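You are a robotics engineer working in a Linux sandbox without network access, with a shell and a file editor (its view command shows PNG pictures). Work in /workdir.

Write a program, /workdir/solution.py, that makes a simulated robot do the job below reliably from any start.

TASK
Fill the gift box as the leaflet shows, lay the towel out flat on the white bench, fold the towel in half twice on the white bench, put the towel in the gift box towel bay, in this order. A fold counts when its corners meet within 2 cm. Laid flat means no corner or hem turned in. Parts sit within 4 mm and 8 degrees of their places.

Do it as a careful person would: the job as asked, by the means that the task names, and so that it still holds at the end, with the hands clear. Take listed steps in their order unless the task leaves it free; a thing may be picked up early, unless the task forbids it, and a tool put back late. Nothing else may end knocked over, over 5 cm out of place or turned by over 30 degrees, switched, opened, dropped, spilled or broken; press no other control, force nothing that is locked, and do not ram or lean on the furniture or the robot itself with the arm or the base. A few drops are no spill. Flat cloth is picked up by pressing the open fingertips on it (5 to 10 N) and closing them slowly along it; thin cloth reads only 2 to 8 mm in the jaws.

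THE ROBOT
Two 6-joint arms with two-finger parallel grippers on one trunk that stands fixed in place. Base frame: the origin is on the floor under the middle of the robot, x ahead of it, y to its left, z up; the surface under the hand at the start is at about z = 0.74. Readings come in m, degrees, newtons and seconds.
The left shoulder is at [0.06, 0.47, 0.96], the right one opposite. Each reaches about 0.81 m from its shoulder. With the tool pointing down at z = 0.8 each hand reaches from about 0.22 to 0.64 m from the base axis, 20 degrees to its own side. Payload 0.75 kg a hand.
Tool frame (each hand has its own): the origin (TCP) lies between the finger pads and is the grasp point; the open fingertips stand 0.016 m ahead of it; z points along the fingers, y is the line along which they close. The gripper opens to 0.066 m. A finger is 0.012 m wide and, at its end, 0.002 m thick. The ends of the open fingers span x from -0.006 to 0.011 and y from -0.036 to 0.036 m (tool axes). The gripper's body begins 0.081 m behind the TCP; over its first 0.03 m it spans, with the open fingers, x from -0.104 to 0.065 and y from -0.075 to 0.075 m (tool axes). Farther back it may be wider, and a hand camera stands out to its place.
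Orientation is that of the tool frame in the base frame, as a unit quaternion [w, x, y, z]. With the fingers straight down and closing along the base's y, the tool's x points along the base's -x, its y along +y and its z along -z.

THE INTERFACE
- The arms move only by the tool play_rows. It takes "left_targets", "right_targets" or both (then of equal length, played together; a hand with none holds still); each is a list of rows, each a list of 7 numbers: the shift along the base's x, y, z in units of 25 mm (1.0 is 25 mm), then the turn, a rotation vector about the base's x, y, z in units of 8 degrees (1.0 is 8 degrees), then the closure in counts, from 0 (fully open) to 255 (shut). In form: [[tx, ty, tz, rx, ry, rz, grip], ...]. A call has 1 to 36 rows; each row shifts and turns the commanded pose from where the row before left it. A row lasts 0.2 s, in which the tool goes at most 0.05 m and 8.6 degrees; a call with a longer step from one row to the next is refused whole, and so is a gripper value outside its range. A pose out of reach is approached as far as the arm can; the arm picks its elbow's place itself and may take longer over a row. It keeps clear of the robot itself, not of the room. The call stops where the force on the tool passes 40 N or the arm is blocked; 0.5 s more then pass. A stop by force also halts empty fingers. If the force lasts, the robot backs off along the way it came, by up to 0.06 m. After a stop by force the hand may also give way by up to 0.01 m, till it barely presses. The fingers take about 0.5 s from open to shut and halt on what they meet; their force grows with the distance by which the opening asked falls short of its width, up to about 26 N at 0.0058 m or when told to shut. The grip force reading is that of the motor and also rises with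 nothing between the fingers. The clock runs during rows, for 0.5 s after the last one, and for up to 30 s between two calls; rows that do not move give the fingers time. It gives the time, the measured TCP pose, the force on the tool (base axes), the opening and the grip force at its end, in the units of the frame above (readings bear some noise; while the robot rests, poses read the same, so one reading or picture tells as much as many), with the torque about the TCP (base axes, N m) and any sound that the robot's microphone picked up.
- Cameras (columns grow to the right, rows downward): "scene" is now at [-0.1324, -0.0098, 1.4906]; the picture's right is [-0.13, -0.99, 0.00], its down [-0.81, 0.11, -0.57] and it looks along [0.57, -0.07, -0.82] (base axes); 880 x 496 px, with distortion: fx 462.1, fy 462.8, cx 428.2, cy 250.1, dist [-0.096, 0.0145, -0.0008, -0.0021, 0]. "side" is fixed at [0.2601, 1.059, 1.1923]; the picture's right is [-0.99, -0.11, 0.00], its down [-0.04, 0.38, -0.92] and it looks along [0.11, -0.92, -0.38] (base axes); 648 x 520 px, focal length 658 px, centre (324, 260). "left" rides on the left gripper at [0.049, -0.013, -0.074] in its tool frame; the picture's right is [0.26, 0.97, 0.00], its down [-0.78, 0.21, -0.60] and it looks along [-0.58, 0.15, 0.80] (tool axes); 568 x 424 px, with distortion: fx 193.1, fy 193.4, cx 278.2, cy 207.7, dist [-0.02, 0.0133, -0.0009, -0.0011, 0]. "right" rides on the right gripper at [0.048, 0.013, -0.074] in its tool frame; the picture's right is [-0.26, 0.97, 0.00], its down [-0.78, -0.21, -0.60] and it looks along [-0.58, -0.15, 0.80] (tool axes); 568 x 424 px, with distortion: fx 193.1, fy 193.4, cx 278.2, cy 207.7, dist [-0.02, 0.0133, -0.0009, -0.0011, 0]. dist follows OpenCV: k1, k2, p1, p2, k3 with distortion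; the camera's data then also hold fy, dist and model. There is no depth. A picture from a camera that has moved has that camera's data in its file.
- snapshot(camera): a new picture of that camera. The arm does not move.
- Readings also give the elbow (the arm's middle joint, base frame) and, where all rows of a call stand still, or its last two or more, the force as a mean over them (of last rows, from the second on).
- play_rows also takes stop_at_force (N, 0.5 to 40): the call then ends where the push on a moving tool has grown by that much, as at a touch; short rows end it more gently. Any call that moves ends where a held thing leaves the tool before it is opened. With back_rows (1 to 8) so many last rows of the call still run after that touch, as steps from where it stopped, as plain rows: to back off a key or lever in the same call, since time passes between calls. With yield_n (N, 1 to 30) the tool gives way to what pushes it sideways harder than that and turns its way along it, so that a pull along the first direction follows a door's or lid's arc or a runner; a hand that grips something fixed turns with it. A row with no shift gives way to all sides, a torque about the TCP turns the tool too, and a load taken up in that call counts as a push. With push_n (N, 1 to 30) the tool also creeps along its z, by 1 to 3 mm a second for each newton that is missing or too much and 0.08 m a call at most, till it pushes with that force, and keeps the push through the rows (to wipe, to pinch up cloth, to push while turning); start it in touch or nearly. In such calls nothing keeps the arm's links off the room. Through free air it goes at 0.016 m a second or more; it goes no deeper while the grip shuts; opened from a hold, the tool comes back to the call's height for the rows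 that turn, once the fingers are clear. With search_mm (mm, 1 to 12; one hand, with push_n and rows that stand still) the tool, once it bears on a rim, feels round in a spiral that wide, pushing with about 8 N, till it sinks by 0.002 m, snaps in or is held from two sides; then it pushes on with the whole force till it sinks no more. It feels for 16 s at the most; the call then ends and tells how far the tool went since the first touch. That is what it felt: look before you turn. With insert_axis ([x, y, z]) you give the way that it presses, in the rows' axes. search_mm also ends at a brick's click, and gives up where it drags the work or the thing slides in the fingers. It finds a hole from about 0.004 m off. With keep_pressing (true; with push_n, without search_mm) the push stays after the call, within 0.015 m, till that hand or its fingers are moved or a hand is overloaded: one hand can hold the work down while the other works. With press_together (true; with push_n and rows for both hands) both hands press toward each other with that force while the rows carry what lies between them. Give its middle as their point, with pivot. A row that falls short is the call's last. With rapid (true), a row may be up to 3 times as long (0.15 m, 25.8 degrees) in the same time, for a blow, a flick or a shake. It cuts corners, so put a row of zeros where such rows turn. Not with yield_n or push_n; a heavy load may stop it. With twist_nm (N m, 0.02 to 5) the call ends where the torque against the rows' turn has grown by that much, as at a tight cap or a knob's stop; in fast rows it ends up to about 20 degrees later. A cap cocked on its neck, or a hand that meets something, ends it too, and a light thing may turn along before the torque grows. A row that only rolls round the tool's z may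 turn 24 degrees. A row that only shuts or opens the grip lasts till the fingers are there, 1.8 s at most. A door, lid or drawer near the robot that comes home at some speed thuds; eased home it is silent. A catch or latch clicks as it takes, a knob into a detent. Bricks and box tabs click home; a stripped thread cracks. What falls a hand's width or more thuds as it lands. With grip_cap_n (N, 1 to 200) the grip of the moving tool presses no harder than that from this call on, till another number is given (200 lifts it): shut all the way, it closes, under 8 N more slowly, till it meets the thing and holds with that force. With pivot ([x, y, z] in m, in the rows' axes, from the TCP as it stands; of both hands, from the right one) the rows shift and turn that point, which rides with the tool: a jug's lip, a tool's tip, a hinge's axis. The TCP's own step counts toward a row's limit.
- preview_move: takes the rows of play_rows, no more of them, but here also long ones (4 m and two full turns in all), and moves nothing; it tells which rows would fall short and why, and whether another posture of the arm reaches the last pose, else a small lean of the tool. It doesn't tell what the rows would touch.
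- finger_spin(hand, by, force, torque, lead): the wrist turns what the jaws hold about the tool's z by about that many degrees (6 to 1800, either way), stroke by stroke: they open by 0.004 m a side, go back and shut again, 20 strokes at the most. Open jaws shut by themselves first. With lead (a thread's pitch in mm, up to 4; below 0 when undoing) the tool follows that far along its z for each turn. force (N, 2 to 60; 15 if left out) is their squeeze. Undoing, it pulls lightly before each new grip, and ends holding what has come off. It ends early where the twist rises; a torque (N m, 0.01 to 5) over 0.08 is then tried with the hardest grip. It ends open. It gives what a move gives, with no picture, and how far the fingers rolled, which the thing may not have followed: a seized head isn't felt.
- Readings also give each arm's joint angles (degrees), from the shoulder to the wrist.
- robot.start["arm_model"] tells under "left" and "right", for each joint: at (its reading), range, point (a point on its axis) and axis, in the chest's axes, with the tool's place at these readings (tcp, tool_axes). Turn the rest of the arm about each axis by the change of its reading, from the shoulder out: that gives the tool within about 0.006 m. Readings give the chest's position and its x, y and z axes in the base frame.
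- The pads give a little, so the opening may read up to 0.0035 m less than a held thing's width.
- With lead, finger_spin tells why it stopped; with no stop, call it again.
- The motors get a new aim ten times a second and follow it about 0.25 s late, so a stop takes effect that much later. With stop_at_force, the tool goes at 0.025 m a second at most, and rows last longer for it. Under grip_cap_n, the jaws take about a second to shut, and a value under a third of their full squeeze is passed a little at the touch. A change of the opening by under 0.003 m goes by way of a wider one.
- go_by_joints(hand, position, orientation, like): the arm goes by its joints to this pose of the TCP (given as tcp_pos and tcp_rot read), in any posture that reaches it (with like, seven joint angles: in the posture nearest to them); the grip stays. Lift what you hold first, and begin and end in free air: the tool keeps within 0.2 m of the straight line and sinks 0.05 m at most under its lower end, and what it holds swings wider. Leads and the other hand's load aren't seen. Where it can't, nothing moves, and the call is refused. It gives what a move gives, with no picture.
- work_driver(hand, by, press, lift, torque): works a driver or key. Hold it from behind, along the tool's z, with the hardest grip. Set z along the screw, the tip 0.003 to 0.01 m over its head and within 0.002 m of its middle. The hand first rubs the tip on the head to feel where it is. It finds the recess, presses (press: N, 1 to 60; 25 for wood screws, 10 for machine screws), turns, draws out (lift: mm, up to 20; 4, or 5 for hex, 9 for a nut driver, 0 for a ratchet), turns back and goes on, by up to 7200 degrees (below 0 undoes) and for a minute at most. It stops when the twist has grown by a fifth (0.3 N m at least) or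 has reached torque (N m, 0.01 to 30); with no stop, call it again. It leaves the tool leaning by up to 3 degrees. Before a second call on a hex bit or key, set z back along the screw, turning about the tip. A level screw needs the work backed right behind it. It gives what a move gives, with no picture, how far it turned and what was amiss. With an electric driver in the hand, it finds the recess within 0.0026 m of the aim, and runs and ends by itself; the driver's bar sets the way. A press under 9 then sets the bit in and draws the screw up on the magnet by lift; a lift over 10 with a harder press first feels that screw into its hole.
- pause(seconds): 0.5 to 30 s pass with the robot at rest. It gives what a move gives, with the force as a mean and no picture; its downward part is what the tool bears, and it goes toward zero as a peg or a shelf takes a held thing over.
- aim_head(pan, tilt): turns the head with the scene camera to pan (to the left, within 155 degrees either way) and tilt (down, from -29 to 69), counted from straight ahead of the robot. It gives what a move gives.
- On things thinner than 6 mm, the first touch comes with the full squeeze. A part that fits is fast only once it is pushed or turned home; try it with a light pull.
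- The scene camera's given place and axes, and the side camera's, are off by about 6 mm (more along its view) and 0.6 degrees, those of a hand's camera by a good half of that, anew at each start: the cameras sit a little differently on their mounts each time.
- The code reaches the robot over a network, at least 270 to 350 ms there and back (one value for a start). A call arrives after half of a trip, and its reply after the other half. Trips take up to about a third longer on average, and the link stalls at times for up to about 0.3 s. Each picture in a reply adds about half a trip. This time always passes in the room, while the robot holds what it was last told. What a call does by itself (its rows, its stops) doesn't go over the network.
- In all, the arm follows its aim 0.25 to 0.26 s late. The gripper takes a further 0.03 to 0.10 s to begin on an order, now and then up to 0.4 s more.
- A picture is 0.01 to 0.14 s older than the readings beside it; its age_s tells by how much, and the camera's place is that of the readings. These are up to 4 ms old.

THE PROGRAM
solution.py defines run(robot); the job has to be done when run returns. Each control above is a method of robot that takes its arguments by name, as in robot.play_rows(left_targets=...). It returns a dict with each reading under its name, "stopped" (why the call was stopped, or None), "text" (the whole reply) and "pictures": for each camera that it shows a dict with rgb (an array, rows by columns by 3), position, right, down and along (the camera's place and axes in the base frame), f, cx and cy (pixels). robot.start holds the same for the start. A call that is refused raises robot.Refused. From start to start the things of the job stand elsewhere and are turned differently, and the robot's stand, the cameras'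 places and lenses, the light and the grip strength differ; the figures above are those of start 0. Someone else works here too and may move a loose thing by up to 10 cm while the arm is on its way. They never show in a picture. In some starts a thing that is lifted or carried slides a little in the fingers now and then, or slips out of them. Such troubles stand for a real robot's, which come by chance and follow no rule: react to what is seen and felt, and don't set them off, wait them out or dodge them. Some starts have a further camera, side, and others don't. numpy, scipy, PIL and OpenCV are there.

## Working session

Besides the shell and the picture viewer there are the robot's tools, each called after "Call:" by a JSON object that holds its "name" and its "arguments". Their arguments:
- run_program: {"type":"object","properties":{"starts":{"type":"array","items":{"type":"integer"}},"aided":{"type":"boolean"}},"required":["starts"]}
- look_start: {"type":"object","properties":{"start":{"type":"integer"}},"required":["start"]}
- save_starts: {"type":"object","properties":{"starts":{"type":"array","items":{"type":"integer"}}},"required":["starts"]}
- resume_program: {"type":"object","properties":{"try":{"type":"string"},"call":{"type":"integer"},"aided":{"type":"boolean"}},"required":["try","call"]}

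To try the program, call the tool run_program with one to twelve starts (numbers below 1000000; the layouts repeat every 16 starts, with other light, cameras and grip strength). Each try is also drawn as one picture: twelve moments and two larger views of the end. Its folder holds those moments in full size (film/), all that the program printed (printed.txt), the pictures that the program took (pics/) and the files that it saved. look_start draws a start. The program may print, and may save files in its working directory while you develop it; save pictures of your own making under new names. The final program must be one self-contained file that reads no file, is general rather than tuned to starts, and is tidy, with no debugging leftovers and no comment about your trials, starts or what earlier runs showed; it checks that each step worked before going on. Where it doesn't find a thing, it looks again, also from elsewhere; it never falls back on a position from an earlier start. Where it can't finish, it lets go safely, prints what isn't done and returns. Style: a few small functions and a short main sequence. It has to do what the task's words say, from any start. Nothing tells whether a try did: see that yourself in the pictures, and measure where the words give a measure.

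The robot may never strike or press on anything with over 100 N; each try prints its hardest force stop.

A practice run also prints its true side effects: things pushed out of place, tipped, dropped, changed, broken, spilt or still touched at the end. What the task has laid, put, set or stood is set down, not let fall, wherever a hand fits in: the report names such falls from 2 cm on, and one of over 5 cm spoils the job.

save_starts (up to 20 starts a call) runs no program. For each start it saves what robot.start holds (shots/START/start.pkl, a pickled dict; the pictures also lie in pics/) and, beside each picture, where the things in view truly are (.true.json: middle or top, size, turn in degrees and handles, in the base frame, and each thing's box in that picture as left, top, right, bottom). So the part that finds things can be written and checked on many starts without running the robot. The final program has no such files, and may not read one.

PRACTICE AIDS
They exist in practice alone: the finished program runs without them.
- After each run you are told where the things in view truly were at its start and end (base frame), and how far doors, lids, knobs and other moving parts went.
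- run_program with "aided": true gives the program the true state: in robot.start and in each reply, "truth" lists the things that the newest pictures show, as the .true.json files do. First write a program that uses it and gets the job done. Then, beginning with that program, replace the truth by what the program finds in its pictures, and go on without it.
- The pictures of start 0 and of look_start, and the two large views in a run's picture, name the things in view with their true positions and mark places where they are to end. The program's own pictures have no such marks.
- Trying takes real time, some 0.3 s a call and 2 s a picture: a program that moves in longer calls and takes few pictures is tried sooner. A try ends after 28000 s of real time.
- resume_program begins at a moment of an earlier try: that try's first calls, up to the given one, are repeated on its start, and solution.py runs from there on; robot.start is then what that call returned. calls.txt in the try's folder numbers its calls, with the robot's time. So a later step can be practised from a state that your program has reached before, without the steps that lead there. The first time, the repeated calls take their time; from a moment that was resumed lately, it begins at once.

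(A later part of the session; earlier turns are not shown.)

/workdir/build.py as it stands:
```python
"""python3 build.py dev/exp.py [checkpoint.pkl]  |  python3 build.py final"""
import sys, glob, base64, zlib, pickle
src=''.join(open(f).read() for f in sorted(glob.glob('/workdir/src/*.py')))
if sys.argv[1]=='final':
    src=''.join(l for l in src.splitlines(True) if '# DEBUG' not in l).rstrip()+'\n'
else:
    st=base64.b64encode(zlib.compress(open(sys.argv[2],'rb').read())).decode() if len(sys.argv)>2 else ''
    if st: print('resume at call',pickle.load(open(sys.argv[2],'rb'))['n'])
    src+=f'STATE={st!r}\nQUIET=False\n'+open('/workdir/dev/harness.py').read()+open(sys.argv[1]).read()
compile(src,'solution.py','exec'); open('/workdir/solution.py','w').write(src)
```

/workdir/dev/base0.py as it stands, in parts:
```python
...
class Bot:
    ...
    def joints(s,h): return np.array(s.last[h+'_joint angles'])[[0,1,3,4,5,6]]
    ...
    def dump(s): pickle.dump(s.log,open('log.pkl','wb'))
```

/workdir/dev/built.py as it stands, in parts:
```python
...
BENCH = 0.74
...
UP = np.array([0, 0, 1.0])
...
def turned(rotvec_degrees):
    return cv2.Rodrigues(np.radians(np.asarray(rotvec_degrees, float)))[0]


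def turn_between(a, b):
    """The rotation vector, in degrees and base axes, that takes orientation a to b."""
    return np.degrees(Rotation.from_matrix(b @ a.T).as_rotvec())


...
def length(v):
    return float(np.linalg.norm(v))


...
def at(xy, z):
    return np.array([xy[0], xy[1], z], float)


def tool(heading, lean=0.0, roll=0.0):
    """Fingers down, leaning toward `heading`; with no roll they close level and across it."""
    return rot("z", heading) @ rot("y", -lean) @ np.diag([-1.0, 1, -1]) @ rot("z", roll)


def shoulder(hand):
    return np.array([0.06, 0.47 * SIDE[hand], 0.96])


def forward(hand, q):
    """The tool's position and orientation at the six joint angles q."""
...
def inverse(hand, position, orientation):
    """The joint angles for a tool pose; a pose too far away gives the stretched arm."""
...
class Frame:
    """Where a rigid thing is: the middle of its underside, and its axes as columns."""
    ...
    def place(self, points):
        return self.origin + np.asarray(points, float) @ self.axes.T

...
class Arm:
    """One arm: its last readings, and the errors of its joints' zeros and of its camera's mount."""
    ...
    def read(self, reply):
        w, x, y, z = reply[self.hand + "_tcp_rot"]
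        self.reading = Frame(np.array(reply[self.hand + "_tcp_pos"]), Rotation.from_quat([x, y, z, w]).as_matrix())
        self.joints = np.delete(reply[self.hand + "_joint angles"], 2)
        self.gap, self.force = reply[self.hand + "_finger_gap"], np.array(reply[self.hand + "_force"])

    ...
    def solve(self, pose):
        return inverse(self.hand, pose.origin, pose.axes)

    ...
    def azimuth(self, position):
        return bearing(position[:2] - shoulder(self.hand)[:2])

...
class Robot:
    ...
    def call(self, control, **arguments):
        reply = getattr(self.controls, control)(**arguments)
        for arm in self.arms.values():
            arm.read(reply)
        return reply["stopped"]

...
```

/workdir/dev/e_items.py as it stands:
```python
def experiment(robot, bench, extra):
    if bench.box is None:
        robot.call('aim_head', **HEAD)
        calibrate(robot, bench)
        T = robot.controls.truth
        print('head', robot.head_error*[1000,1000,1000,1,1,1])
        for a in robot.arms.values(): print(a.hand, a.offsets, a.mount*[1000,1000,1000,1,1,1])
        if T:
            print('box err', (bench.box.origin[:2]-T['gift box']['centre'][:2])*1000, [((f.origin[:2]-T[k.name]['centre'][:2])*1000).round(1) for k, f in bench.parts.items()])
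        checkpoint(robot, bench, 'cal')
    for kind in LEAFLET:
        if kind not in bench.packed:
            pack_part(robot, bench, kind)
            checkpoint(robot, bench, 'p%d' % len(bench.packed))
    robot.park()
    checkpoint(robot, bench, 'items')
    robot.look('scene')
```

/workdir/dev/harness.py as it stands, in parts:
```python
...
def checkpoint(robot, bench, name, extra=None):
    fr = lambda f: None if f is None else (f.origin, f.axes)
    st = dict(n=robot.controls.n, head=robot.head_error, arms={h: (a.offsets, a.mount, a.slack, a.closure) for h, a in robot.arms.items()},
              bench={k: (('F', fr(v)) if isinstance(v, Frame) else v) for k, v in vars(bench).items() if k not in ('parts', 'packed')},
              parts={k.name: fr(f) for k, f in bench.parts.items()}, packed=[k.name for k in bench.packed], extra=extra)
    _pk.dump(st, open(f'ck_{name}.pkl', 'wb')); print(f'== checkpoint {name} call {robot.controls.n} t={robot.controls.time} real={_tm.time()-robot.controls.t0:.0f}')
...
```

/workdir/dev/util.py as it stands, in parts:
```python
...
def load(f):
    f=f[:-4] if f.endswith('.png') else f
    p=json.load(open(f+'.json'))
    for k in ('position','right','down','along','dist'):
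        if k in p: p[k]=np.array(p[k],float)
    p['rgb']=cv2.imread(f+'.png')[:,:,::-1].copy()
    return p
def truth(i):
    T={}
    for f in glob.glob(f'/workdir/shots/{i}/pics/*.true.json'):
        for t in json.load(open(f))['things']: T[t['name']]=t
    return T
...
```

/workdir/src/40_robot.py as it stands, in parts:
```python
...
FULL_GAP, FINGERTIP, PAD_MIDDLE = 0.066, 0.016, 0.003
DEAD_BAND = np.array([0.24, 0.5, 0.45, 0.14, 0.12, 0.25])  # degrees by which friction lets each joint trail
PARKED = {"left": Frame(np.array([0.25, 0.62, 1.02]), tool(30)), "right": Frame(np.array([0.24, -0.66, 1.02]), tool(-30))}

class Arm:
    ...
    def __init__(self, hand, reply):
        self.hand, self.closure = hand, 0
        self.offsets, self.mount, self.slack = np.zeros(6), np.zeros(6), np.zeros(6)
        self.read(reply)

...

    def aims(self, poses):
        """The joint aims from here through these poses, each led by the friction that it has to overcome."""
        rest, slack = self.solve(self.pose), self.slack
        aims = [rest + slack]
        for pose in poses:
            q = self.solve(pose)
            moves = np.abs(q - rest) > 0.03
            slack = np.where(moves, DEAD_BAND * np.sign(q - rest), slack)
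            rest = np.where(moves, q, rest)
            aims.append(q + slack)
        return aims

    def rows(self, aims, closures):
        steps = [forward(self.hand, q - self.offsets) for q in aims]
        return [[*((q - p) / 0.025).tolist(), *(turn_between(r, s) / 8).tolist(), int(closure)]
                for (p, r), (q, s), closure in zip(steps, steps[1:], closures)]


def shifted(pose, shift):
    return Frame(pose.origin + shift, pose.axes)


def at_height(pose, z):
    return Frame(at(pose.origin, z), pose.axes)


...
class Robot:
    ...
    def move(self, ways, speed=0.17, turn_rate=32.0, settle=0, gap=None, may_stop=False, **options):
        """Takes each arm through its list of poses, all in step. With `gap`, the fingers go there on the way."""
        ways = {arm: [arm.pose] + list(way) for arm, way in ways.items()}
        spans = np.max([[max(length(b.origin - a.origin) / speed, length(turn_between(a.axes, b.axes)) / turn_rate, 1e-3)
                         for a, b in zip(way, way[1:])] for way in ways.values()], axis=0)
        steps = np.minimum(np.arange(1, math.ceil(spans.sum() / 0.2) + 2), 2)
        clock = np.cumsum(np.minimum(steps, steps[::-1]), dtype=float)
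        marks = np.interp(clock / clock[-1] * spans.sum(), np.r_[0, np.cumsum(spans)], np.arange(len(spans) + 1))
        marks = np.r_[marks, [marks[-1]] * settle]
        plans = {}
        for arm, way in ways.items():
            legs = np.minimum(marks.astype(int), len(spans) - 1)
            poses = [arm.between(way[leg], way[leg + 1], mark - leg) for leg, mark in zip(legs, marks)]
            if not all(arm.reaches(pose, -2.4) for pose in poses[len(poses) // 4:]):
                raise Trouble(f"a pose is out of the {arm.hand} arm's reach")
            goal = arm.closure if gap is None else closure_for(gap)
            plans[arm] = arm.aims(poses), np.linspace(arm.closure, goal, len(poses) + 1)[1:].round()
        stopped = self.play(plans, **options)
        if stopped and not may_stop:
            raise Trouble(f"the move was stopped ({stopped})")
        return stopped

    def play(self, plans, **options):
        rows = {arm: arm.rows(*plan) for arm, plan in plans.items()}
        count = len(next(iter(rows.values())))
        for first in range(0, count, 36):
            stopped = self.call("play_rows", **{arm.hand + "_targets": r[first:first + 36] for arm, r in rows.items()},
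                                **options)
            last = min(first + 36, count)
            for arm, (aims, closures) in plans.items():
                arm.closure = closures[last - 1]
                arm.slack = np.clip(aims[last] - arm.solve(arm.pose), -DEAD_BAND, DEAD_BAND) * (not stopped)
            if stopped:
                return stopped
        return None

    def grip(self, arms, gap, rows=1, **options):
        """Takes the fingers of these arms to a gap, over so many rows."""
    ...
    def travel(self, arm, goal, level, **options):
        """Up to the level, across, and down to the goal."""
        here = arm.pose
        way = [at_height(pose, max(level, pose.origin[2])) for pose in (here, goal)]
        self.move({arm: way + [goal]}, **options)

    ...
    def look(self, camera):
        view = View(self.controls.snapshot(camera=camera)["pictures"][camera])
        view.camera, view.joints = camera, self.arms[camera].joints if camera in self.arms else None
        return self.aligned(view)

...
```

View /workdir/runs/008_start0/v0032_right.png

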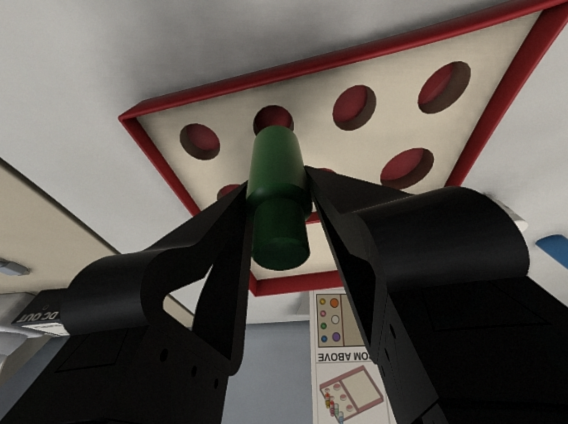

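```bash
cd /workdir && cat dev/fit_play.py; cat > dev/t4.py <<'EOF'
from lib import *
st=pickle.load(open('/workdir/shots/0/start.pkl','rb'))
L=pickle.load(open('/workdir/runs/007_start0/log.pkl','rb'))[:21]+pickle.load(open('/workdir/runs/008_start0/log.pkl','rb'))
for h in ('right','left'):
    a=Arm(h,st); p,r=a.reading.origin.copy(),a.reading.axes.copy()
    for n,name,ar,o in L:
        if name=='play_rows' and h+'_targets' in ar:
            for row in ar[h+'_targets']:
                p=p+np.array(row[:3])*0.025; r=turned(np.array(row[3:6])*8)@r
        if 'time_s' in o and (h+'_targets' in ar or h=='right' and n>21):
            a.read(o)
            print(h,n,'pos',(a.reading.origin*1000).round(0),'read-cmd',((a.reading.origin-p)*1000).round(1),'dq',(a.solve(a.reading)-inverse(h,p,r)).round(2),'q',a.joints.round(0))
EOF
cd dev; python3 t4.py
```

```text
import sys; sys.path.insert(0,'dev')
from base0 import *
from util import *
from scipy.optimize import least_squares
np.set_printoptions(precision=2,suppress=True,linewidth=150)
for st in (0,5,6):
    L=pickle.load(open(f'runs/004_start{st}/log.pkl','rb'))[1:]
    s=pickle.load(open(f'shots/{st}/start.pkl','rb')); R0=q2R(s['right_tcp_rot'])
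    M=np.array([ik('right',e['rep']['right_tcp_pos'],q2R(e['rep']['right_tcp_rot'])) for e in L])
    def cmds(x): return np.array([ik('right',e['cmd']['right'][0]+x[:3]/1000,e['cmd']['right'][1]@R0.T@Rot.from_rotvec(np.radians(x[3:6])).as_matrix()@DOWN) for e in L])
    def res(x):
        C=cmds(x); d=x[6:12]; off=x[12:18]
        e=C[1:]-off-M[:-1]
        pred=M[:-1]+np.sign(e)*np.maximum(np.abs(e)-d,0)
        return np.r_[(pred-M[1:]).ravel(),x[12:18]*0.3]
    r=least_squares(res,np.r_[np.zeros(6),np.ones(6)*.4,np.zeros(6)],loss='soft_l1',f_scale=0.2)
    print(st,s['right_tcp_pos'],s['right_tcp_rot'],'\n',r.x.reshape(3,6),'rms',res(r.x)[:-6].reshape(-1,6).std(0))
    if st==0:
        C=cmds(r.x)
        for i in range(1,26): print(C[i]-C[i-1],M[i]-M[i-1],C[i]-M[i])
right 2 pos [ 237. -657. 1023.] read-cmd [-4.6  4.5  2.6] dq [-0.95 -0.57  0.03  1.16  1.65 -1.2 ] q [-48. -18. 116.   2.  83. -18.]
right 4 pos [ 362. -435.  930.] read-cmd [-5.9 -3.9  0.9] dq [-0.95 -1.04  0.91  0.77  0.41 -1.36] q [  9.  -7. 124.  -5.  59.  39.]
right 6 pos [ 421. -328.  900.] read-cmd [-5.2 -4.5  1.4] dq [-1.04  0.01 -0.3   1.15  2.59 -1.1 ] q [ 16.  11. 109.  12.  58. -66.]
right 8 pos [ 387. -258.  899.] read-cmd [-3.6 -5.1  1.8] dq [-0.28 -1.07  1.23 -0.18 -0.09  0.14] q [ 31.  15. 102.   4.  67.  66.]
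right 10 pos [362. -35. 893.] read-cmd [-2.1 -3.3 -1.6] dq [ 0.16 -0.5   1.35 -0.36 -0.3  -0.01] q [ 63.  43.  58. -20.  84. 105.]
right 12 pos [ 242. -655. 1022.] read-cmd [-0.6  3.6  3. ] dq [-0.71 -0.29 -0.31  1.52  1.16 -0.8 ] q [-46. -18. 116.   2.  83. -16.]
right 22 pos [475. -56. 840.] read-cmd [-0.5 -6.1 -2. ] dq [-0.78 -0.56  1.42  1.25 -0.18 -0.88] q [44. 50. 53.  2. 70. -3.]
right 24 pos [475. -48. 796.] read-cmd [-0.  -4.5  1.9] dq [-0.67 -1.01  1.62  1.2  -0.57 -0.88] q [45. 54. 53.  2. 64. -2.]
right 25 pos [474. -50. 791.] read-cmd [-6.5 -4.4 -3.5] dq [-0.21 -0.96  2.53  1.15 -0.64 -0.47] q [45. 55. 53.  2. 65. -2.]
right 26 pos [478. -46. 799.] read-cmd [ -8.   -5.3 -11.3] dq [-0.26  0.02  2.03  1.45 -0.13 -0.54] q [45. 55. 52.  2. 65. -2.]
right 28 pos [479. -46. 798.] read-cmd [-1.9 -6.4 -8. ] dq [-0.75  0.17  1.15  1.46 -0.05 -0.95] q [45. 55. 52.  2. 65. -2.]
right 29 pos [478. -48. 795.] read-cmd [-1.5 -7.2 -9.4] dq [-0.84  0.21  1.34  1.49 -0.28 -0.99] q [45. 55. 52.  2. 65. -2.]
right 30 pos [477. -48. 792.] read-cmd [ -2.5  -8.1 -12.4] dq [-0.76  0.18  1.99  1.25 -0.82 -0.84] q [45. 55. 53.  2. 64. -2.]
right 31 pos [ 328. -415.  848.] read-cmd [ 0.1 -1.3  8.1] dq [-1.07 -1.5  -0.47  1.94  1.93 -2.66] q [ 11.  -4. 141.   2.  35.  -1.]
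left 2 pos [ 252.  617. 1023.] read-cmd [-0.  -5.4  2.8] dq [ 0.34 -0.68  0.02  0.79  0.72  0.03] q [-38. -22. 119.   1.  83.  -9.]
left 13 pos [517. 103. 892.] read-cmd [-0.9  3.8 -3.4] dq [-0.6   1.53 -2.18  0.86  2.93  0.3 ] q [ 32.  50.  46.  20.  80. -75.]
left 15 pos [327. -51. 894.] read-cmd [-1.9  2.1 -3.2] dq [-0.31  0.01  0.5   1.16  0.18 -0.89] q [63. 46. 51. -1. 75. -0.]
left 17 pos [318. 157. 969.] read-cmd [-1.5 -1.9 -2.2] dq [-0.2   0.5  -0.28  1.22  0.27 -1.16] q [ 50.   5. 102.  -0.  63.   0.]
left 19 pos [ 251.  615. 1025.] read-cmd [-1.7 -6.3  3.6] dq [ 0.04 -1.    0.11  1.11  1.03 -0.38] q [-37. -22. 119.  -0.  83.  -7.]
```

```bash
cd /workdir && cat > dev/e_id.py <<'EOF'
def experiment(robot, bench, extra):
    c = robot.controls; h = 'right'; a = robot.right; out = []
    def quat(R):
        x, y, z, w = Rotation.from_matrix(R).as_quat(); return [w, x, y, z]
    for pos, lean in (((0.33, -0.42, 0.9), 8), ((0.42, -0.25, 0.9), 8), ((0.47, -0.06, 0.9), 10)):
        pos = np.array(pos); R = tool(a.azimuth(pos), lean)
        robot.call('go_by_joints', hand=h, position=pos.tolist(), orientation=quat(R))
        q = inverse(h, pos, R); q0 = q.copy()
        def rec(tag): out.append((tag, c.time, q.copy(), a.solve(a.reading), a.force)); 
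        rec('go')
        for _ in range(2): robot.call('pause', seconds=1.0); rec('pause')
        def go(dqs, tag):
            nonlocal q
            rows = []
            for d in dqs:
                (p, r), (p2, r2) = forward(h, q), forward(h, q0 + d); q = q0 + d
                rows.append([*((p2 - p) / 0.025).tolist(), *(turn_between(r, r2) / 8).tolist(), 0])
            robot.call('play_rows', right_targets=rows); rec(tag)
        one = np.ones(6)
        for s in (0.4, 0.8, 1.2, 1.6, 1.2, 0.8, 0.4, 0, -0.4, -0.8, -1.2):
            go([s * one], 'step')
        for _ in range(2): robot.call('pause', seconds=1.5); rec('pause')
        go([2 * one, 2 * one], 'jump')
        for _ in range(2): robot.call('pause', seconds=1.5); rec('pause')
        B = np.array([0.3, 0.65, 0.6, 0.2, 0.2, 0.3])
        for centre in (0, 0.2, -0.1):
            go([centre + B * k * s for k, s in zip(np.linspace(2.0, 0.8, 8), itertools.cycle((1, -1))) for _ in range(2)] + [centre * one], 'dither')
        robot.call('pause', seconds=1.5); rec('pause')
    _pk.dump(out, open('id.pkl', 'wb'))
EOF
python3 build.py dev/e_id.py
```

```text
(no output)
```

Call:
{"name": "run_program", "arguments": {"starts": [0]}}

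```text
start 0: the program ran to its end; ended at 24 s after 17 calls; force stops 0; side effects: none; picture: runs/009_start0/film.png
truly, at the start (base frame, m): gift box middle [0.45, -0.369, 0.758], turned -173.0 degrees; shampoo bottle middle [0.556, 0.012, 0.781], turned -158.0 degrees; body wash bottle middle [0.474, -0.049, 0.781], turned 112.0 degrees; lotion bottle middle [0.564, -0.171, 0.781], turned 162.0 degrees; bath oil bottle middle [0.348, 0.114, 0.781], turned 98.0 degrees; bath salt jar middle [0.326, -0.02, 0.766], turned -52.0 degrees; hand cream jar middle [0.459, -0.162, 0.763], turned -168.0 degrees; candle tin middle [0.445, 0.122, 0.761], turned -161.0 degrees; towel middle [0.457, 0.279, 0.773], its own corners [[0.359, 0.289, 0.747], [0.447, 0.339, 0.747], [0.6, 0.235, 0.757], [0.488, 0.351, 0.798]], 23% lying open; white bench top [0.59, -0.08, 0.74], turned -90.0 degrees; gift box towel bay top [0.519, -0.36, 0.744], turned -173.0 degrees; towel tray middle [0.476, 0.334, 0.751], turned -75.0 degrees
truly, at the end (base frame, m): gift box middle [0.45, -0.369, 0.758], turned -173.0 degrees; shampoo bottle middle [0.556, 0.012, 0.781], turned -158.0 degrees; body wash bottle middle [0.474, -0.049, 0.781], turned 112.0 degrees; lotion bottle middle [0.564, -0.171, 0.781], turned 162.0 degrees; bath oil bottle middle [0.348, 0.114, 0.781], turned 98.0 degrees; bath salt jar middle [0.326, -0.02, 0.766], turned -52.0 degrees; hand cream jar middle [0.459, -0.162, 0.763], turned -168.0 degrees; candle tin middle [0.445, 0.122, 0.761], turned -161.0 degrees; towel middle [0.457, 0.279, 0.773], its own corners [[0.359, 0.289, 0.747], [0.447, 0.339, 0.747], [0.6, 0.235, 0.757], [0.488, 0.351, 0.798]], 23% lying open; white bench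 top [0.59, -0.08, 0.74], turned -90.0 degrees; gift box towel bay top [0.519, -0.36, 0.744], turned -173.0 degrees; towel tray middle [0.476, 0.334, 0.751], turned -75.0 degrees
Traceback (most recent call last):
  File "solution.py", line 1158, in run
    try: experiment(robot, bench, extra)
         ~~~~~~~~~~^^^^^^^^^^^^^^^^^^^^^
  File "solution.py", line 1185, in experiment
    go([2 * one, 2 * one], 'jump')
    ~~^^^^^^^^^^^^^^^^^^^^^^^^^^^^
  File "solution.py", line 1180, in go
    robot.call('play_rows', right_targets=rows); rec(tag)
    ~~~~~~~~~~^^^^^^^^^^^^^^^^^^^^^^^^^^^^^^^^^
  File "solution.py", line 617, in call
    reply = getattr(self.controls, control)(**arguments)
  File "solution.py", line 1123, in f
    o = getattr(s.r, name)(**a); s.n += 1; s.note(o)
Refused: row 1 steps farther than a row can; nothing moved

end t=23.0 real=29
```

```bash
cd /workdir && python3 - <<'EOF'
import pickle,numpy as np,glob
np.set_printoptions(precision=2,suppress=True,linewidth=170,formatter={'float':lambda x:f'{x:5.2f}'})
o=pickle.load(open(sorted(glob.glob('runs/*/id.pkl'))[-1],'rb'))
for tag,t,q,r,f in o:
    if tag=='go': q0=q; print(q0)
    print(f'{tag:6s}{t:6.1f} cmd {(q-q0)[0]:5.2f} read',r-q0,' r-c',r-q)
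EOF
```

```text
Traceback (most recent call last):
  File "<stdin>", line 3, in <module>
IndexError: list index out of range
```

```bash
cd /workdir && sed -i "s/go(\[2 \* one, 2 \* one\], 'jump')/go([0 * one, one, 2 * one, 2 * one], 'jump'); /; s/for centre in (0, 0.2, -0.1):/for centre in (1.0, 1.2, 0.9):/" dev/e_id.py && python3 build.py dev/e_id.py
```

```text
(no output)
```

Call:
{"name": "run_program", "arguments": {"starts": [0], "aided": true}}

```text
start 0: the program ran to its end; ended at 135 s after 69 calls; force stops 0; side effects: none; picture: runs/010_start0/film.png
truly, at the start (base frame, m): gift box middle [0.45, -0.369, 0.758], turned -173.0 degrees; shampoo bottle middle [0.556, 0.012, 0.781], turned -158.0 degrees; body wash bottle middle [0.474, -0.049, 0.781], turned 112.0 degrees; lotion bottle middle [0.564, -0.171, 0.781], turned 162.0 degrees; bath oil bottle middle [0.348, 0.114, 0.781], turned 98.0 degrees; bath salt jar middle [0.326, -0.02, 0.766], turned -52.0 degrees; hand cream jar middle [0.459, -0.162, 0.763], turned -168.0 degrees; candle tin middle [0.445, 0.122, 0.761], turned -161.0 degrees; towel middle [0.457, 0.279, 0.773], its own corners [[0.359, 0.289, 0.747], [0.447, 0.339, 0.747], [0.6, 0.235, 0.757], [0.488, 0.351, 0.798]], 23% lying open; white bench top [0.59, -0.08, 0.74], turned -90.0 degrees; gift box towel bay top [0.519, -0.36, 0.744], turned -173.0 degrees; towel tray middle [0.476, 0.334, 0.751], turned -75.0 degrees
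truly, at the end (base frame, m): gift box middle [0.45, -0.369, 0.758], turned -173.0 degrees; shampoo bottle middle [0.556, 0.012, 0.781], turned -158.0 degrees; body wash bottle middle [0.474, -0.049, 0.781], turned 112.0 degrees; lotion bottle middle [0.564, -0.171, 0.781], turned 162.0 degrees; bath oil bottle middle [0.348, 0.114, 0.781], turned 98.0 degrees; bath salt jar middle [0.326, -0.02, 0.766], turned -52.0 degrees; hand cream jar middle [0.459, -0.162, 0.763], turned -168.0 degrees; candle tin middle [0.445, 0.122, 0.761], turned -161.0 degrees; towel middle [0.457, 0.279, 0.773], its own corners [[0.359, 0.289, 0.747], [0.447, 0.339, 0.747], [0.6, 0.235, 0.757], [0.488, 0.351, 0.798]], 23% lying open; white bench top [0.59, -0.08, 0.74], turned -90.0 degrees; gift box towel bay top [0.519, -0.36, 0.744], turned -173.0 degrees; towel tray middle [0.476, 0.334, 0.751], turned -75.0 degrees; leaflet middle [0.797, -0.179, 0.873], turned -98.0 degrees
end t=135.1 real=154
```

```bash
cd /workdir && python3 - <<'EOF'
import pickle,numpy as np,glob
np.set_printoptions(precision=2,suppress=True,linewidth=170,formatter={'float':lambda x:f'{x:5.2f}'})
o=pickle.load(open(sorted(glob.glob('runs/*/id.pkl'))[-1],'rb'))
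for tag,t,q,r,f in o:
    if tag=='go': q0=q; print(q0.round(0))
    print(f'{tag:6s} {(q-q0)[0]:5.2f} r-c',r-q)
EOF
```

```text
[10.00 -12.00 136.00  0.00 48.00 -0.00]
go      0.00 r-c [ 0.27  1.01 -0.18 -0.10  0.49  0.48]
pause   0.00 r-c [ 0.26  0.98 -0.07 -0.09  0.42  0.35]
pause   0.00 r-c [ 0.24  0.96 -0.01 -0.09  0.37  0.33]
step    0.40 r-c [-0.18  0.48  0.07  0.01 -0.00 -0.17]
step    0.80 r-c [-0.34  0.04  0.06 -0.30  0.16 -0.38]
step    1.20 r-c [-0.57 -0.07  0.04  0.15  0.06 -0.68]
step    1.60 r-c [-0.30 -0.12 -0.01  0.00  0.08 -0.57]
step    1.20 r-c [ 0.15  0.41  0.53 -0.03  0.36  0.04]
step    0.80 r-c [ 0.30  0.80  0.76  0.46  0.36  0.25]
step    0.40 r-c [ 0.27  0.81  0.93  0.15  0.18  0.08]
step    0.00 r-c [ 0.41  0.87  0.91  0.13  0.22  0.37]
step   -0.40 r-c [ 0.53  1.15  0.60 -0.02  0.34  0.59]
step   -0.80 r-c [ 0.31  1.04  0.96  0.22  0.15  0.23]
step   -1.20 r-c [ 0.46  1.28  0.74  0.29  0.20  0.12]
pause  -1.20 r-c [ 0.35  1.04  0.75  0.30  0.08 -0.12]
pause  -1.20 r-c [ 0.32  1.06  0.64  0.29  0.17 -0.03]
jump    2.00 r-c [-0.13  0.14 -0.18 -0.06  0.23 -0.27]
pause   2.00 r-c [-0.11  0.12 -0.08 -0.06  0.16 -0.25]
pause   2.00 r-c [-0.07  0.17  0.04 -0.06 -0.01 -0.22]
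dither  1.00 r-c [ 0.36  0.30  0.26 -0.11  0.44  0.19]
dither  1.20 r-c [-0.04  0.48  0.49  0.05 -0.25  0.02]
dither  0.90 r-c [ 0.16  0.44  0.32  0.06 -0.27 -0.07]
pause   0.90 r-c [ 0.04  0.46  0.28  0.10 -0.02 -0.20]
[31.00 14.00 104.00 -0.00 54.00  0.00]
go      0.00 r-c [-0.27  0.37  0.99  0.07  0.08  0.21]
pause   0.00 r-c [-0.27  0.48  0.78  0.07  0.18  0.21]
pause   0.00 r-c [-0.25  0.45  0.79  0.04  0.09  0.14]
step    0.40 r-c [-0.30  0.36  0.44  0.06 -0.19 -0.25]
step    0.80 r-c [-0.17  0.33 -0.04 -0.22  0.03 -0.30]
step    1.20 r-c [-0.29  0.37  0.05 -0.10 -0.12 -0.20]
step    1.60 r-c [-0.41  0.33  0.04  0.08  0.01 -0.38]
step    1.20 r-c [ 0.17  0.81  0.41  0.31  0.28  0.04]
step    0.80 r-c [ 0.41  1.16  0.85 -0.04  0.16  0.33]
step    0.40 r-c [ 0.48  1.53  0.60 -0.04  0.51  0.71]
step    0.00 r-c [ 0.27  1.55  0.83  0.23  0.44  0.08]
step   -0.40 r-c [ 0.29  1.40  0.97  0.02  0.14  0.32]
step   -0.80 r-c [ 0.15  1.34  1.22  0.24  0.01  0.46]
step   -1.20 r-c [ 0.47  1.58  0.97 -0.18  0.22  0.39]
pause  -1.20 r-c [ 0.40  1.56  0.86 -0.20  0.24  0.33]
pause  -1.20 r-c [ 0.44  1.50  0.82 -0.30  0.11  0.53]
jump    2.00 r-c [-0.20  0.35  0.07 -0.16  0.02 -0.15]
pause   2.00 r-c [-0.20  0.38  0.10 -0.12  0.06 -0.17]
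pause   2.00 r-c [-0.19  0.34  0.23 -0.11 -0.03 -0.17]
dither  1.00 r-c [-0.17  1.22 -0.03  0.10  0.08 -0.33]
dither  1.20 r-c [ 0.10  1.19  0.17  0.07 -0.16 -0.01]
dither  0.90 r-c [ 0.04  1.05  0.66 -0.07 -0.10  0.02]
pause   0.90 r-c [ 0.05  1.05  0.64 -0.07 -0.07  0.03]
[45.00 43.00 55.00 -0.00 72.00 -0.00]
go      0.00 r-c [-0.15  0.61  0.81  0.22  0.42  0.26]
pause   0.00 r-c [-0.15  0.68  0.66  0.22  0.50  0.26]
pause   0.00 r-c [-0.15  0.75  0.51  0.22  0.58  0.26]
step    0.40 r-c [-0.48  0.61  0.33 -0.05  0.01 -0.10]
step    0.80 r-c [-0.29  0.65  0.46 -0.27  0.05 -0.43]
step    1.20 r-c [-0.35  0.48  0.34 -0.23 -0.32 -0.19]
step    1.60 r-c [-0.26  0.26  0.78 -0.20 -0.71 -0.07]
step    1.20 r-c [ 0.15  1.02  0.66  0.06  0.42  0.28]
step    0.80 r-c [ 0.36  1.27  0.47  0.22  0.42  0.50]
step    0.40 r-c [ 0.34  1.72  0.56 -0.10  0.28  0.66]
step    0.00 r-c [ 0.35  2.04  0.98 -0.04  0.15  0.61]
step   -0.40 r-c [ 0.16  2.20  1.15  0.11 -0.10  0.18]
step   -0.80 r-c [ 0.20  2.49  0.61  0.16  0.40  0.30]
step   -1.20 r-c [ 0.24  2.52  0.54  0.06  0.24  0.27]
pause  -1.20 r-c [ 0.16  2.34  0.58  0.10  0.12  0.18]
pause  -1.20 r-c [ 0.16  2.38  0.34  0.06  0.21  0.18]
jump    2.00 r-c [-0.17  0.36  0.19 -0.07  0.08 -0.10]
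pause   2.00 r-c [-0.17  0.39  0.22 -0.08  0.28 -0.10]
pause   2.00 r-c [-0.17  0.37  0.36 -0.08  0.16 -0.10]
dither  1.00 r-c [-0.06  1.50  0.39 -0.29  0.07 -0.05]
dither  1.20 r-c [ 0.04  1.31  0.52 -0.28 -0.22  0.24]
dither  0.90 r-c [-0.13  1.39  0.86  0.06 -0.33 -0.08]
pause   0.90 r-c [-0.18  1.41  0.77  0.22 -0.21 -0.17]
```

```bash
cd /workdir && python3 - <<'EOF'
p='src/40_robot.py'; s=open(p).read()
s=s.replace('''DEAD_BAND = np.array([0.24, 0.5, 0.45, 0.14, 0.12, 0.25])  # degrees by which friction lets each joint trail
''','')
s=s.replace('''        self.offsets, self.mount, self.slack = np.zeros(6), np.zeros(6), np.zeros(6)
''','''        self.offsets, self.mount, self.aim = np.zeros(6), np.zeros(6), None
''')
a=s.index("    def aims(self, poses)"); b=s.index("    def rows(self")
s=s[:a]+'''    def softness(self, q):
        """Degrees by which each joint sags under the arm's weight, and by which friction lets it trail."""
        position, axes = forward(self.hand, q)
        reach = length((position - 0.15 * axes[:, 2] - shoulder(self.hand))[:2])
        return (np.array([0, 3.1 * reach - 0.33, 0.5, 0, 0.15, 0]),
                np.array([0.27, 0.27 + 1.1 * reach, 0.4, 0.1, 0.12, 0.25]))

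    def aims(self, poses):
        """The joint aims from here through these poses, each led by the sag and the friction to be overcome."""
        rest = self.solve(self.pose) - self.offsets
        sag, band = self.softness(rest)
        lead = 0 * band if self.aim is None else np.clip(self.aim + sag - rest, -band - 0.3, band + 0.3)
        aims = [rest + lead - sag]
        for pose in poses:
            q = self.solve(pose) - self.offsets
            sag, band = self.softness(q)
            moves = np.abs(q - rest) > 0.05
            lead, rest = np.where(moves, band * np.sign(q - rest), lead), np.where(moves, q, rest)
            aims.append(q + lead - sag)
        return aims

'''+s[b:]
s=s.replace("steps = [forward(self.hand, q - self.offsets) for q in aims]","steps = [forward(self.hand, q) for q in aims]")
s=s.replace('''                arm.closure = closures[last - 1]
                arm.slack = np.clip(aims[last] - arm.solve(arm.pose), -DEAD_BAND, DEAD_BAND) * (not stopped)
''','''                arm.closure, arm.aim = closures[last - 1], None if stopped else aims[last]
''')
s=s.replace('''        stopped = self.play(plans, **options)
''','''        stopped = self.play(plans, **options)
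        print("    mv", *[f"{arm.hand[0]} {1000 * (arm.pose.origin - way[-1].origin)}" for arm, way in ways.items()])  # DEBUG
''')
open(p,'w').write(s)
p='dev/harness.py'; s=open(p).read()
s=s.replace("a.slack","a.aim").replace("a.offsets, a.mount, a.aim, a.closure = v","a.offsets, a.mount, a.aim, a.closure = v; a.aim = None if a.aim is None or np.abs(a.aim).max() < 3 else a.aim")
open(p,'w').write(s)
EOF
python3 build.py dev/e_items.py runs/007_start0/ck_cal.pkl
```

```text
resume at call 21
```

Call:
{"name": "resume_program", "arguments": {"try": "007_start0", "call": 21, "aided": true}}

```text
start 0: the program ran to its end; ended at 287 s after 136 calls; force stops 0; side effects: none; picture: runs/011_start0/film.png
truly, at the start (base frame, m): gift box middle [0.45, -0.369, 0.758], turned -173.0 degrees; shampoo bottle middle [0.556, 0.012, 0.781], turned -158.0 degrees; body wash bottle middle [0.474, -0.049, 0.781], turned 112.0 degrees; lotion bottle middle [0.564, -0.171, 0.781], turned 162.0 degrees; bath oil bottle middle [0.348, 0.114, 0.781], turned 98.0 degrees; bath salt jar middle [0.326, -0.02, 0.766], turned -52.0 degrees; hand cream jar middle [0.459, -0.162, 0.763], turned -168.0 degrees; candle tin middle [0.445, 0.122, 0.761], turned -161.0 degrees; towel middle [0.457, 0.279, 0.773], its own corners [[0.359, 0.289, 0.747], [0.447, 0.339, 0.747], [0.6, 0.235, 0.757], [0.488, 0.351, 0.798]], 23% lying open; white bench top [0.59, -0.08, 0.74], turned -90.0 degrees; gift box towel bay top [0.519, -0.36, 0.744], turned -173.0 degrees; towel tray middle [0.476, 0.334, 0.751], turned -75.0 degrees
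truly, at the end (base frame, m): gift box middle [0.451, -0.366, 0.758], turned -173.0 degrees; shampoo bottle middle [0.335, -0.476, 0.785], turned -163.0 degrees; body wash bottle middle [0.325, -0.414, 0.785], turned 78.0 degrees; lotion bottle middle [0.319, -0.353, 0.785], turned -154.0 degrees; bath oil bottle middle [0.311, -0.29, 0.785], turned 69.0 degrees; bath salt jar middle [0.399, -0.459, 0.77], turned -110.0 degrees; hand cream jar middle [0.388, -0.374, 0.767], turned 170.0 degrees; candle tin middle [0.379, -0.291, 0.765], turned -69.0 degrees; towel middle [0.457, 0.279, 0.773], its own corners [[0.359, 0.289, 0.747], [0.447, 0.339, 0.747], [0.6, 0.235, 0.757], [0.488, 0.351, 0.798]], 23% lying open; white bench top [0.59, -0.08, 0.74], turned -90.0 degrees; gift box towel bay top [0.52, -0.357, 0.744], turned -173.0 degrees; grey lead middle [0.384, -0.905, 0.743]; grey plug middle [0.522, -0.859, 0.746], turned -90.0 degrees
0.49  1.14  0.4 ]
   [pic 124 right t=231.0 real=285]
  located hand cream jar [-1.13  1.14  0.32] 0.91 0.94
    mv r [-0.26  0.03  0.46]
   [pic 126 right t=234.1 real=290]
  located hand cream jar [1.01 0.49 0.47] 0.62 0.6
    mv r [ 0.22 -0.45 -0.69]
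   [pic 129 right t=240.5 real=301]
  held [ 0.5  -0.36  1.41] [-0.08  0.07  0.  ] [np.float64(0.94), np.float64(0.94)]
  box [ 1.82  2.57 -1.27] [-0.13  0.25 -0.4 ] 0.88 94
  off [ 1.27  3.51 37.72]
    mv r [-0.62 -0.77 -0.26]
    mv r [-0.54 -0.24  0.04]
   [pic 132 right t=244.0 real=308]
  held [ 0.03 -0.32 -0.33] [ 0.01 -0.23 -0.  ] [np.float64(0.91), np.float64(0.91)]
  box [-0.13  0.27 -0.2 ] [ 0.01 -0.03  0.02] 0.88 74
  off [ 0.35  0.63 23.95]
    mv r [-0.21 -1.17 -0.73]
  step 0.003 [ 0.53  1.2  21.27] [-8.4 -3.9  2. ]
    mv r [-0.14 -0.28 -2.05]
  step 0.001 [ 0.2   0.23 17.95] [2.8 0.7 2.5]
    mv r [-0.24 -0.06 -1.15]
  step -0.002 [ 0.27 -0.01 15.85] [-0.3 -0.4  3.2]
    mv r [-0.44 -0.35 -1.03]
  step -0.008 [0.51 0.23 9.97] [0.  0.5 3.6]
    mv r [-0.22  0.36  0.  ]
  down [ 0.45 -0.2  -0.99] [2.8 0.2 5.5]
    mv r [-0.73  0.94  0.77]
== checkpoint p6 call 139 t=255.8 real=325
bath salt jar (0, 59.23502201449151, 1.7058113003067568)
    mv r [-2.77  0.42 -1.14]
   [pic 141 right t=259.5 real=330]
  located bath salt jar [1.43 2.74 0.42] 0.71 0.74
    mv r [-0.16 -0.21 -0.13]
   [pic 143 right t=262.4 real=334]
  located bath salt jar [0.42 0.69 1.45] 0.64 0.8
    mv r [-0.06 -0.68 -0.24]
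   [pic 146 right t=270.6 real=344]
  held [ 0.23 -0.07  1.81] [ 0.67 -0.07 -0.  ] [np.float64(0.75), np.float64(0.69)]
  box [-0.31 -0.47  0.34] [0.01 0.06 0.19] 0.95 61
  off [-0.14  0.01 37.2 ]
    mv r [-0.05 -0.13 -0.5 ]
   [pic 148 right t=272.7 real=347]
  held [-0.42  0.13  0.08] [-0.32  0.   -0.  ] [np.float64(0.83), np.float64(0.76)]
  box [-0.18 -0.07  0.06] [-0.02  0.03 -0.01] 1.0 51
  off [ 0.09 -0.2  24.45]
    mv r [-0.1   0.96 -0.97]
  step 0.003 [-0.18 -1.12 21.02] [-8.1  0.3  2.3]
    mv r [ 0.11 -0.13  0.73]
  step 0.001 [-0.14 -0.03 20.73] [-4.7  0.8  2.2]
    mv r [-0.67 -0.05 -0.37]
  step -0.002 [ 0.53 -0.22 16.62] [ 2.  -1.1  2.7]
    mv r [-0.75  0.1  -0.55]
  step -0.008 [ 0.85 -0.43 10.45] [-8.1 -1.1  1.5]
    mv r [-0.09  0.01 -0.3 ]
  down [ 0.94 -0.21 -1.29] [-0.1 -0.5  2.9]
    mv r [ 0.32 -0.16  1.13]
== checkpoint p7 call 155 t=283.6 real=361
    mv r [-0.55 -1.6   0.27]
== checkpoint items call 156 t=286.4 real=363
   [pic 157 scene t=286.4 real=365]
end t=286.4 real=365
```

```bash
cd /workdir && grep -v -e '^    mv' -e '\[pic' -e '  step' runs/011_start0/printed.txt | cut -c1-220 | head -90; python3 -c "
import cv2
im=cv2.imread('runs/011_start0/v0157_scene.png'); cv2.imwrite('v/a.png',im)"
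```

```text
body wash bottle (8, 45.171646519193956, 10.683174986962587)
  located body wash bottle [-0.19  2.23  0.18] 0.83 0.73
  located body wash bottle [0.04 0.27 1.56] 0.73 0.74
  held [9.94 1.24 3.63] [ 1.41 -6.86  0.03] [np.float64(0.39), np.float64(0.67)]
  box [-0.4   1.39 -1.03] [0.08 0.02 0.12] 0.94 190
  off [-10.18   0.45  37.13]
  held [-6.44 -0.49 -0.19] [-0.79  6.35 -0.09] [np.float64(0.64), np.float64(0.79)]
  box [0.08 0.2  0.32] [ 0.09 -0.06 -0.04] 0.94 161
  off [ 6.64  0.4  22.85]
  held [ 0.41 -0.42  0.35] [-0.19 -0.02  0.  ] [np.float64(0.84), np.float64(0.75)]
  box [ 0.02 -0.17 -0.16] [-0.01  0.03  0.  ] 0.89 155
  off [-0.24  0.19 23.27]
  down [-0.52  0.66 -0.95] [-0.1 -1.4 15.6]
== checkpoint p1 call 42 t=86.2 real=57
shampoo bottle (30, 43.97435392403484, 37.891763744719654)
  located shampoo bottle [-0.23  1.8   0.93] 0.73 0.9
  located shampoo bottle [1.22 0.82 0.36] 0.69 0.62
  held [-1.87 -2.22  1.13] [-1.03  2.23 -0.01] [np.float64(0.66), np.float64(0.67)]
  box [-1.39  0.51 -0.23] [-0.11 -0.05  0.17] 0.88 145
  off [-0.    5.49 38.79]
  held [-1.   -0.99  2.76] [ 0.72 -1.19  0.  ] [np.float64(0.78), np.float64(0.84)]
  box [0.68 0.18 0.14] [-0.02  0.01  0.02] 0.86 130
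  off [ 0.68  0.25 27.29]
  down [-3.6   0.68  0.35] [-0.4  1.   7.8]
== checkpoint p2 call 64 t=125.9 real=121
bath oil bottle (20, 63.53356452504764, 35.082967062947986)
  located bath oil bottle [-0.11  3.54  0.51] 0.9 0.83
  located bath oil bottle [0.59 0.62 2.05] 0.73 0.71
  held [ 0.61 -1.27  4.36] [ 0.25 -0.21  0.  ] [np.float64(0.52), np.float64(0.72)]
  box [-0.01 -0.41  0.06] [ 0.09  0.04 -0.31] 0.91 137
  off [-0.28 -0.64 41.56]
  held [-0.42 -0.11 -0.2 ] [-0.26  0.24 -0.  ] [np.float64(0.7), np.float64(0.7)]
  box [-0.13  0.28  0.08] [ 0.02  0.01 -0.01] 0.93 126
  off [-0.9  -0.23 24.14]
  down [-2.28 -0.81  0.01] [1.6 0.3 7.9]
== checkpoint p3 call 82 t=158.5 real=165
lotion bottle (8, 30.309263793879364, 73.89161246640937)
  located lotion bottle [-0.07  2.2   0.1 ] 0.79 0.75
  located lotion bottle [-0.25  0.14  1.2 ] 0.71 0.83
  held [ 0.53 -1.18  1.65] [ 0.05  0.57 -0.  ] [np.float64(0.87), np.float64(0.82)]
  box [-0.17 -0.23 -0.13] [-0.04 -0.08  0.13] 0.95 94
  off [-1.23  0.06 36.91]
  held [-0.29  0.27  0.17] [ 0.08 -0.18  0.  ] [np.float64(0.86), np.float64(0.86)]
  box [-0.09  0.58 -0.12] [-0.05 -0.03  0.05] 0.92 80
  off [-0.28  0.37 24.37]
  down [-1.03 -0.39  0.33] [ 0.6 -1.5 12.2]
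== checkpoint p4 call 102 t=191.6 real=217
candle tin (40, 56.79528700276839, 149.07634155208902)
  located candle tin [0.54 3.84 0.95] 0.72 0.84
  located candle tin [3.09 1.72 2.14] 0.46 0.52
  held [ 3.81 -1.21  3.95] [0.92 1.31 0.  ] [np.float64(0.73), np.float64(0.4)]
  box [ 0.48 -0.55  1.54] [ 0.16 -0.03  0.09] 0.82 31
  off [-6.15  2.2  37.65]
  held [ 0.52 -0.37  0.32] [-0.09 -0.05 -0.  ] [np.float64(0.86), np.float64(0.86)]
  box [ 0.11 -0.1   0.44] [ 0.01 -0.08 -0.07] 0.81 26
  off [-0.98  1.08 23.2 ]
  down [ 0.72 -0.08 -0.36] [-10.3  -2.    6.2]
== checkpoint p5 call 122 t=225.1 real=277
hand cream jar (0, 37.2565643646717, 15.517591785574595)
  located hand cream jar [-1.13  1.14  0.32] 0.91 0.94
  located hand cream jar [1.01 0.49 0.47] 0.62 0.6
  held [ 0.5  -0.36  1.41] [-0.08  0.07  0.  ] [np.float64(0.94), np.float64(0.94)]
  box [ 1.82  2.57 -1.27] [-0.13  0.25 -0.4 ] 0.88 94
  off [ 1.27  3.51 37.72]
  held [ 0.03 -0.32 -0.33] [ 0.01 -0.23 -0.  ] [np.float64(0.91), np.float64(0.91)]
  box [-0.13  0.27 -0.2 ] [ 0.01 -0.03  0.02] 0.88 74
  off [ 0.35  0.63 23.95]
  down [ 0.45 -0.2  -0.99] [2.8 0.2 5.5]
== checkpoint p6 call 139 t=255.8 real=325
bath salt jar (0, 59.23502201449151, 1.7058113003067568)
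  located bath salt jar [1.43 2.74 0.42] 0.71 0.74
  located bath salt jar [0.42 0.69 1.45] 0.64 0.8
  held [ 0.23 -0.07  1.81] [ 0.67 -0.07 -0.  ] [np.float64(0.75), np.float64(0.69)]
  box [-0.31 -0.47  0.34] [0.01 0.06 0.19] 0.95 61
  off [-0.14  0.01 37.2 ]
  held [-0.42  0.13  0.08] [-0.32  0.   -0.  ] [np.float64(0.83), np.float64(0.76)]
  box [-0.18 -0.07  0.06] [-0.02  0.03 -0.01] 1.0 51
  off [ 0.09 -0.2  24.45]
  down [ 0.94 -0.21 -1.29] [-0.1 -0.5  2.9]
== checkpoint p7 call 155 t=283.6 real=361
== checkpoint items call 156 t=286.4 real=363
end t=286.4 real=365
```

View /workdir/v/a.png

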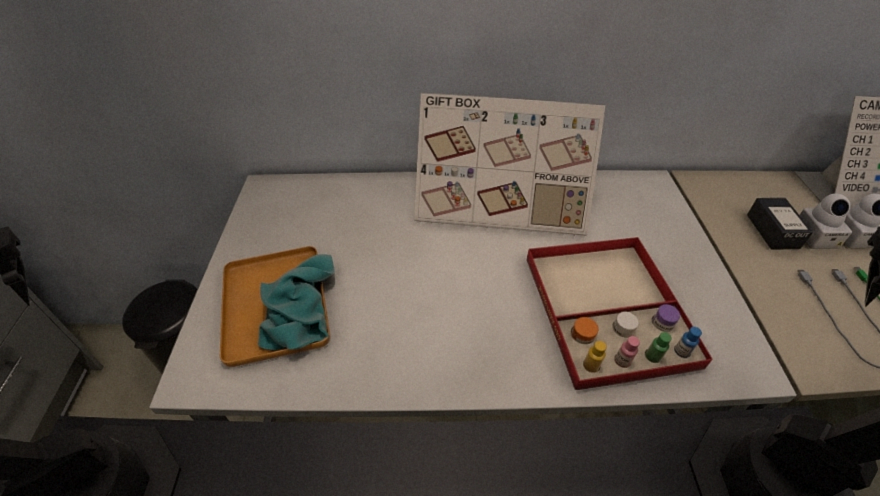

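```bash
cd /workdir && cat > dev/cloth0.py <<'EOF'
def tw(robot, cam='scene'):
    v = robot.look(cam); t = robot.controls.truth.get('towel', {})
    print('   towel', np.array(t.get('own_corners', [])).round(3).tolist(), t.get('lies_open'), 'gaps', robot.left.gap, robot.right.gap)
    return np.array(t.get('own_corners', []))
def pinch0(robot, arms, poses, gap=0.04, force=6, rows=8):
    robot.move({a: [at_height(a.pose, max(a.pose.origin[2], 0.83)), at_height(p, max(a.pose.origin[2], 0.83)), shifted(p, 0.02 * UP)] for a, p in zip(arms, poses)}, gap=gap) if False else None
    for a, p in zip(arms, poses):
        robot.grip([a], gap)
        robot.travel(a, shifted(p, 0.025 * UP), 0.85, settle=1)
        robot.move({a: [shifted(p, 0.003 * UP)]}, speed=0.04)
        c0 = a.closure
        robot.call('play_rows', **{a.hand + '_targets': [[0, 0, 0, 0, 0, 0, int(c)] for c in [c0] * 3 + list(np.linspace(c0, 255, rows)) + [255] * 2]}, push_n=force, insert_axis=[0, 0, -1])
        a.closure, a.aim = 255, None
        print('   pinch', a.hand, 'gap', a.gap, 'tip z', (a.pose.place([PAD_MIDDLE, 0, FINGERTIP]) - p.place([PAD_MIDDLE, 0, FINGERTIP])) * 1000, a.force, robot.controls.last['text'][-200:].replace('\n', ' | ') if 0 else '')
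def tip_pose(xy, heading, lean, z=BENCH, roll=0):
    R = tool(heading, lean, roll); return Frame(at(xy, z) - R @ [PAD_MIDDLE, 0, FINGERTIP], R)
EOF
cat > dev/e_t1.py <<'EOF'
def experiment(robot, bench, extra):
    L, R = robot.left, robot.right
    p = tip_pose((0.46, 0.305), -90 + 15, 0, BENCH + 0.012)
    robot.travel(L, shifted(p, 0.1 * UP), 0.9, gap=FULL_GAP, settle=1)
    robot.look('left')
    robot.move({L: [p]}, speed=0.06, may_stop=True)
    robot.grip([L], 0, rows=4)
    print('gap', L.gap)
    top = Frame(np.array([0.45, 0.0, 1.30]), tool(-50, 80))
    robot.move({L: [Frame(at(p.origin, 1.0), tool(-60, 15)), Frame(np.array([0.46, 0.25, 1.22]), tool(-50, 60)), top]}, speed=0.12, settle=3)
    robot.call('aim_head', pan=0, tilt=42)
    tw(robot); robot.look('side')
    checkpoint(robot, bench, 'hang')
    robot.move({L: [Frame(np.array([0.45, -0.08, 1.22]), tool(-50, 75)), Frame(np.array([0.45, -0.05, 1.10]), tool(-50, 60)), Frame(np.array([0.45, 0.15, 0.98]), tool(-50, 50))]}, speed=0.1, settle=3)
    tw(robot); robot.look('side')
    checkpoint(robot, bench, 'tail')
EOF
cat > dev/mk.sh <<'EOF'
#!/bin/bash
# mk.sh exp [ck]
cd /workdir; cat dev/cloth0.py dev/$1.py > dev/_exp.py; python3 build.py dev/_exp.py $2
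EOF
chmod +x dev/mk.sh; sed -i 's/^        print("    mv".*$//' src/40_robot.py; sed -i '/^        stopped = self.play(plans, \*\*options)$/{n;d}' src/40_robot.py; grep -n -A4 "stopped = self.play(plans" src/40_robot.py; dev/mk.sh e_t1 runs/011_start0/ck_items.pkl; tail -3 runs/011_start0/calls.txt
```

```text
117:        stopped = self.play(plans, **options)
118-        if stopped and not may_stop:
119-            raise Trouble(f"the move was stopped ({stopped})")
120-        return stopped
121-
resume at call 156
155 283.6 s play_rows
156 286.4 s play_rows
157 286.8 s snapshot
```

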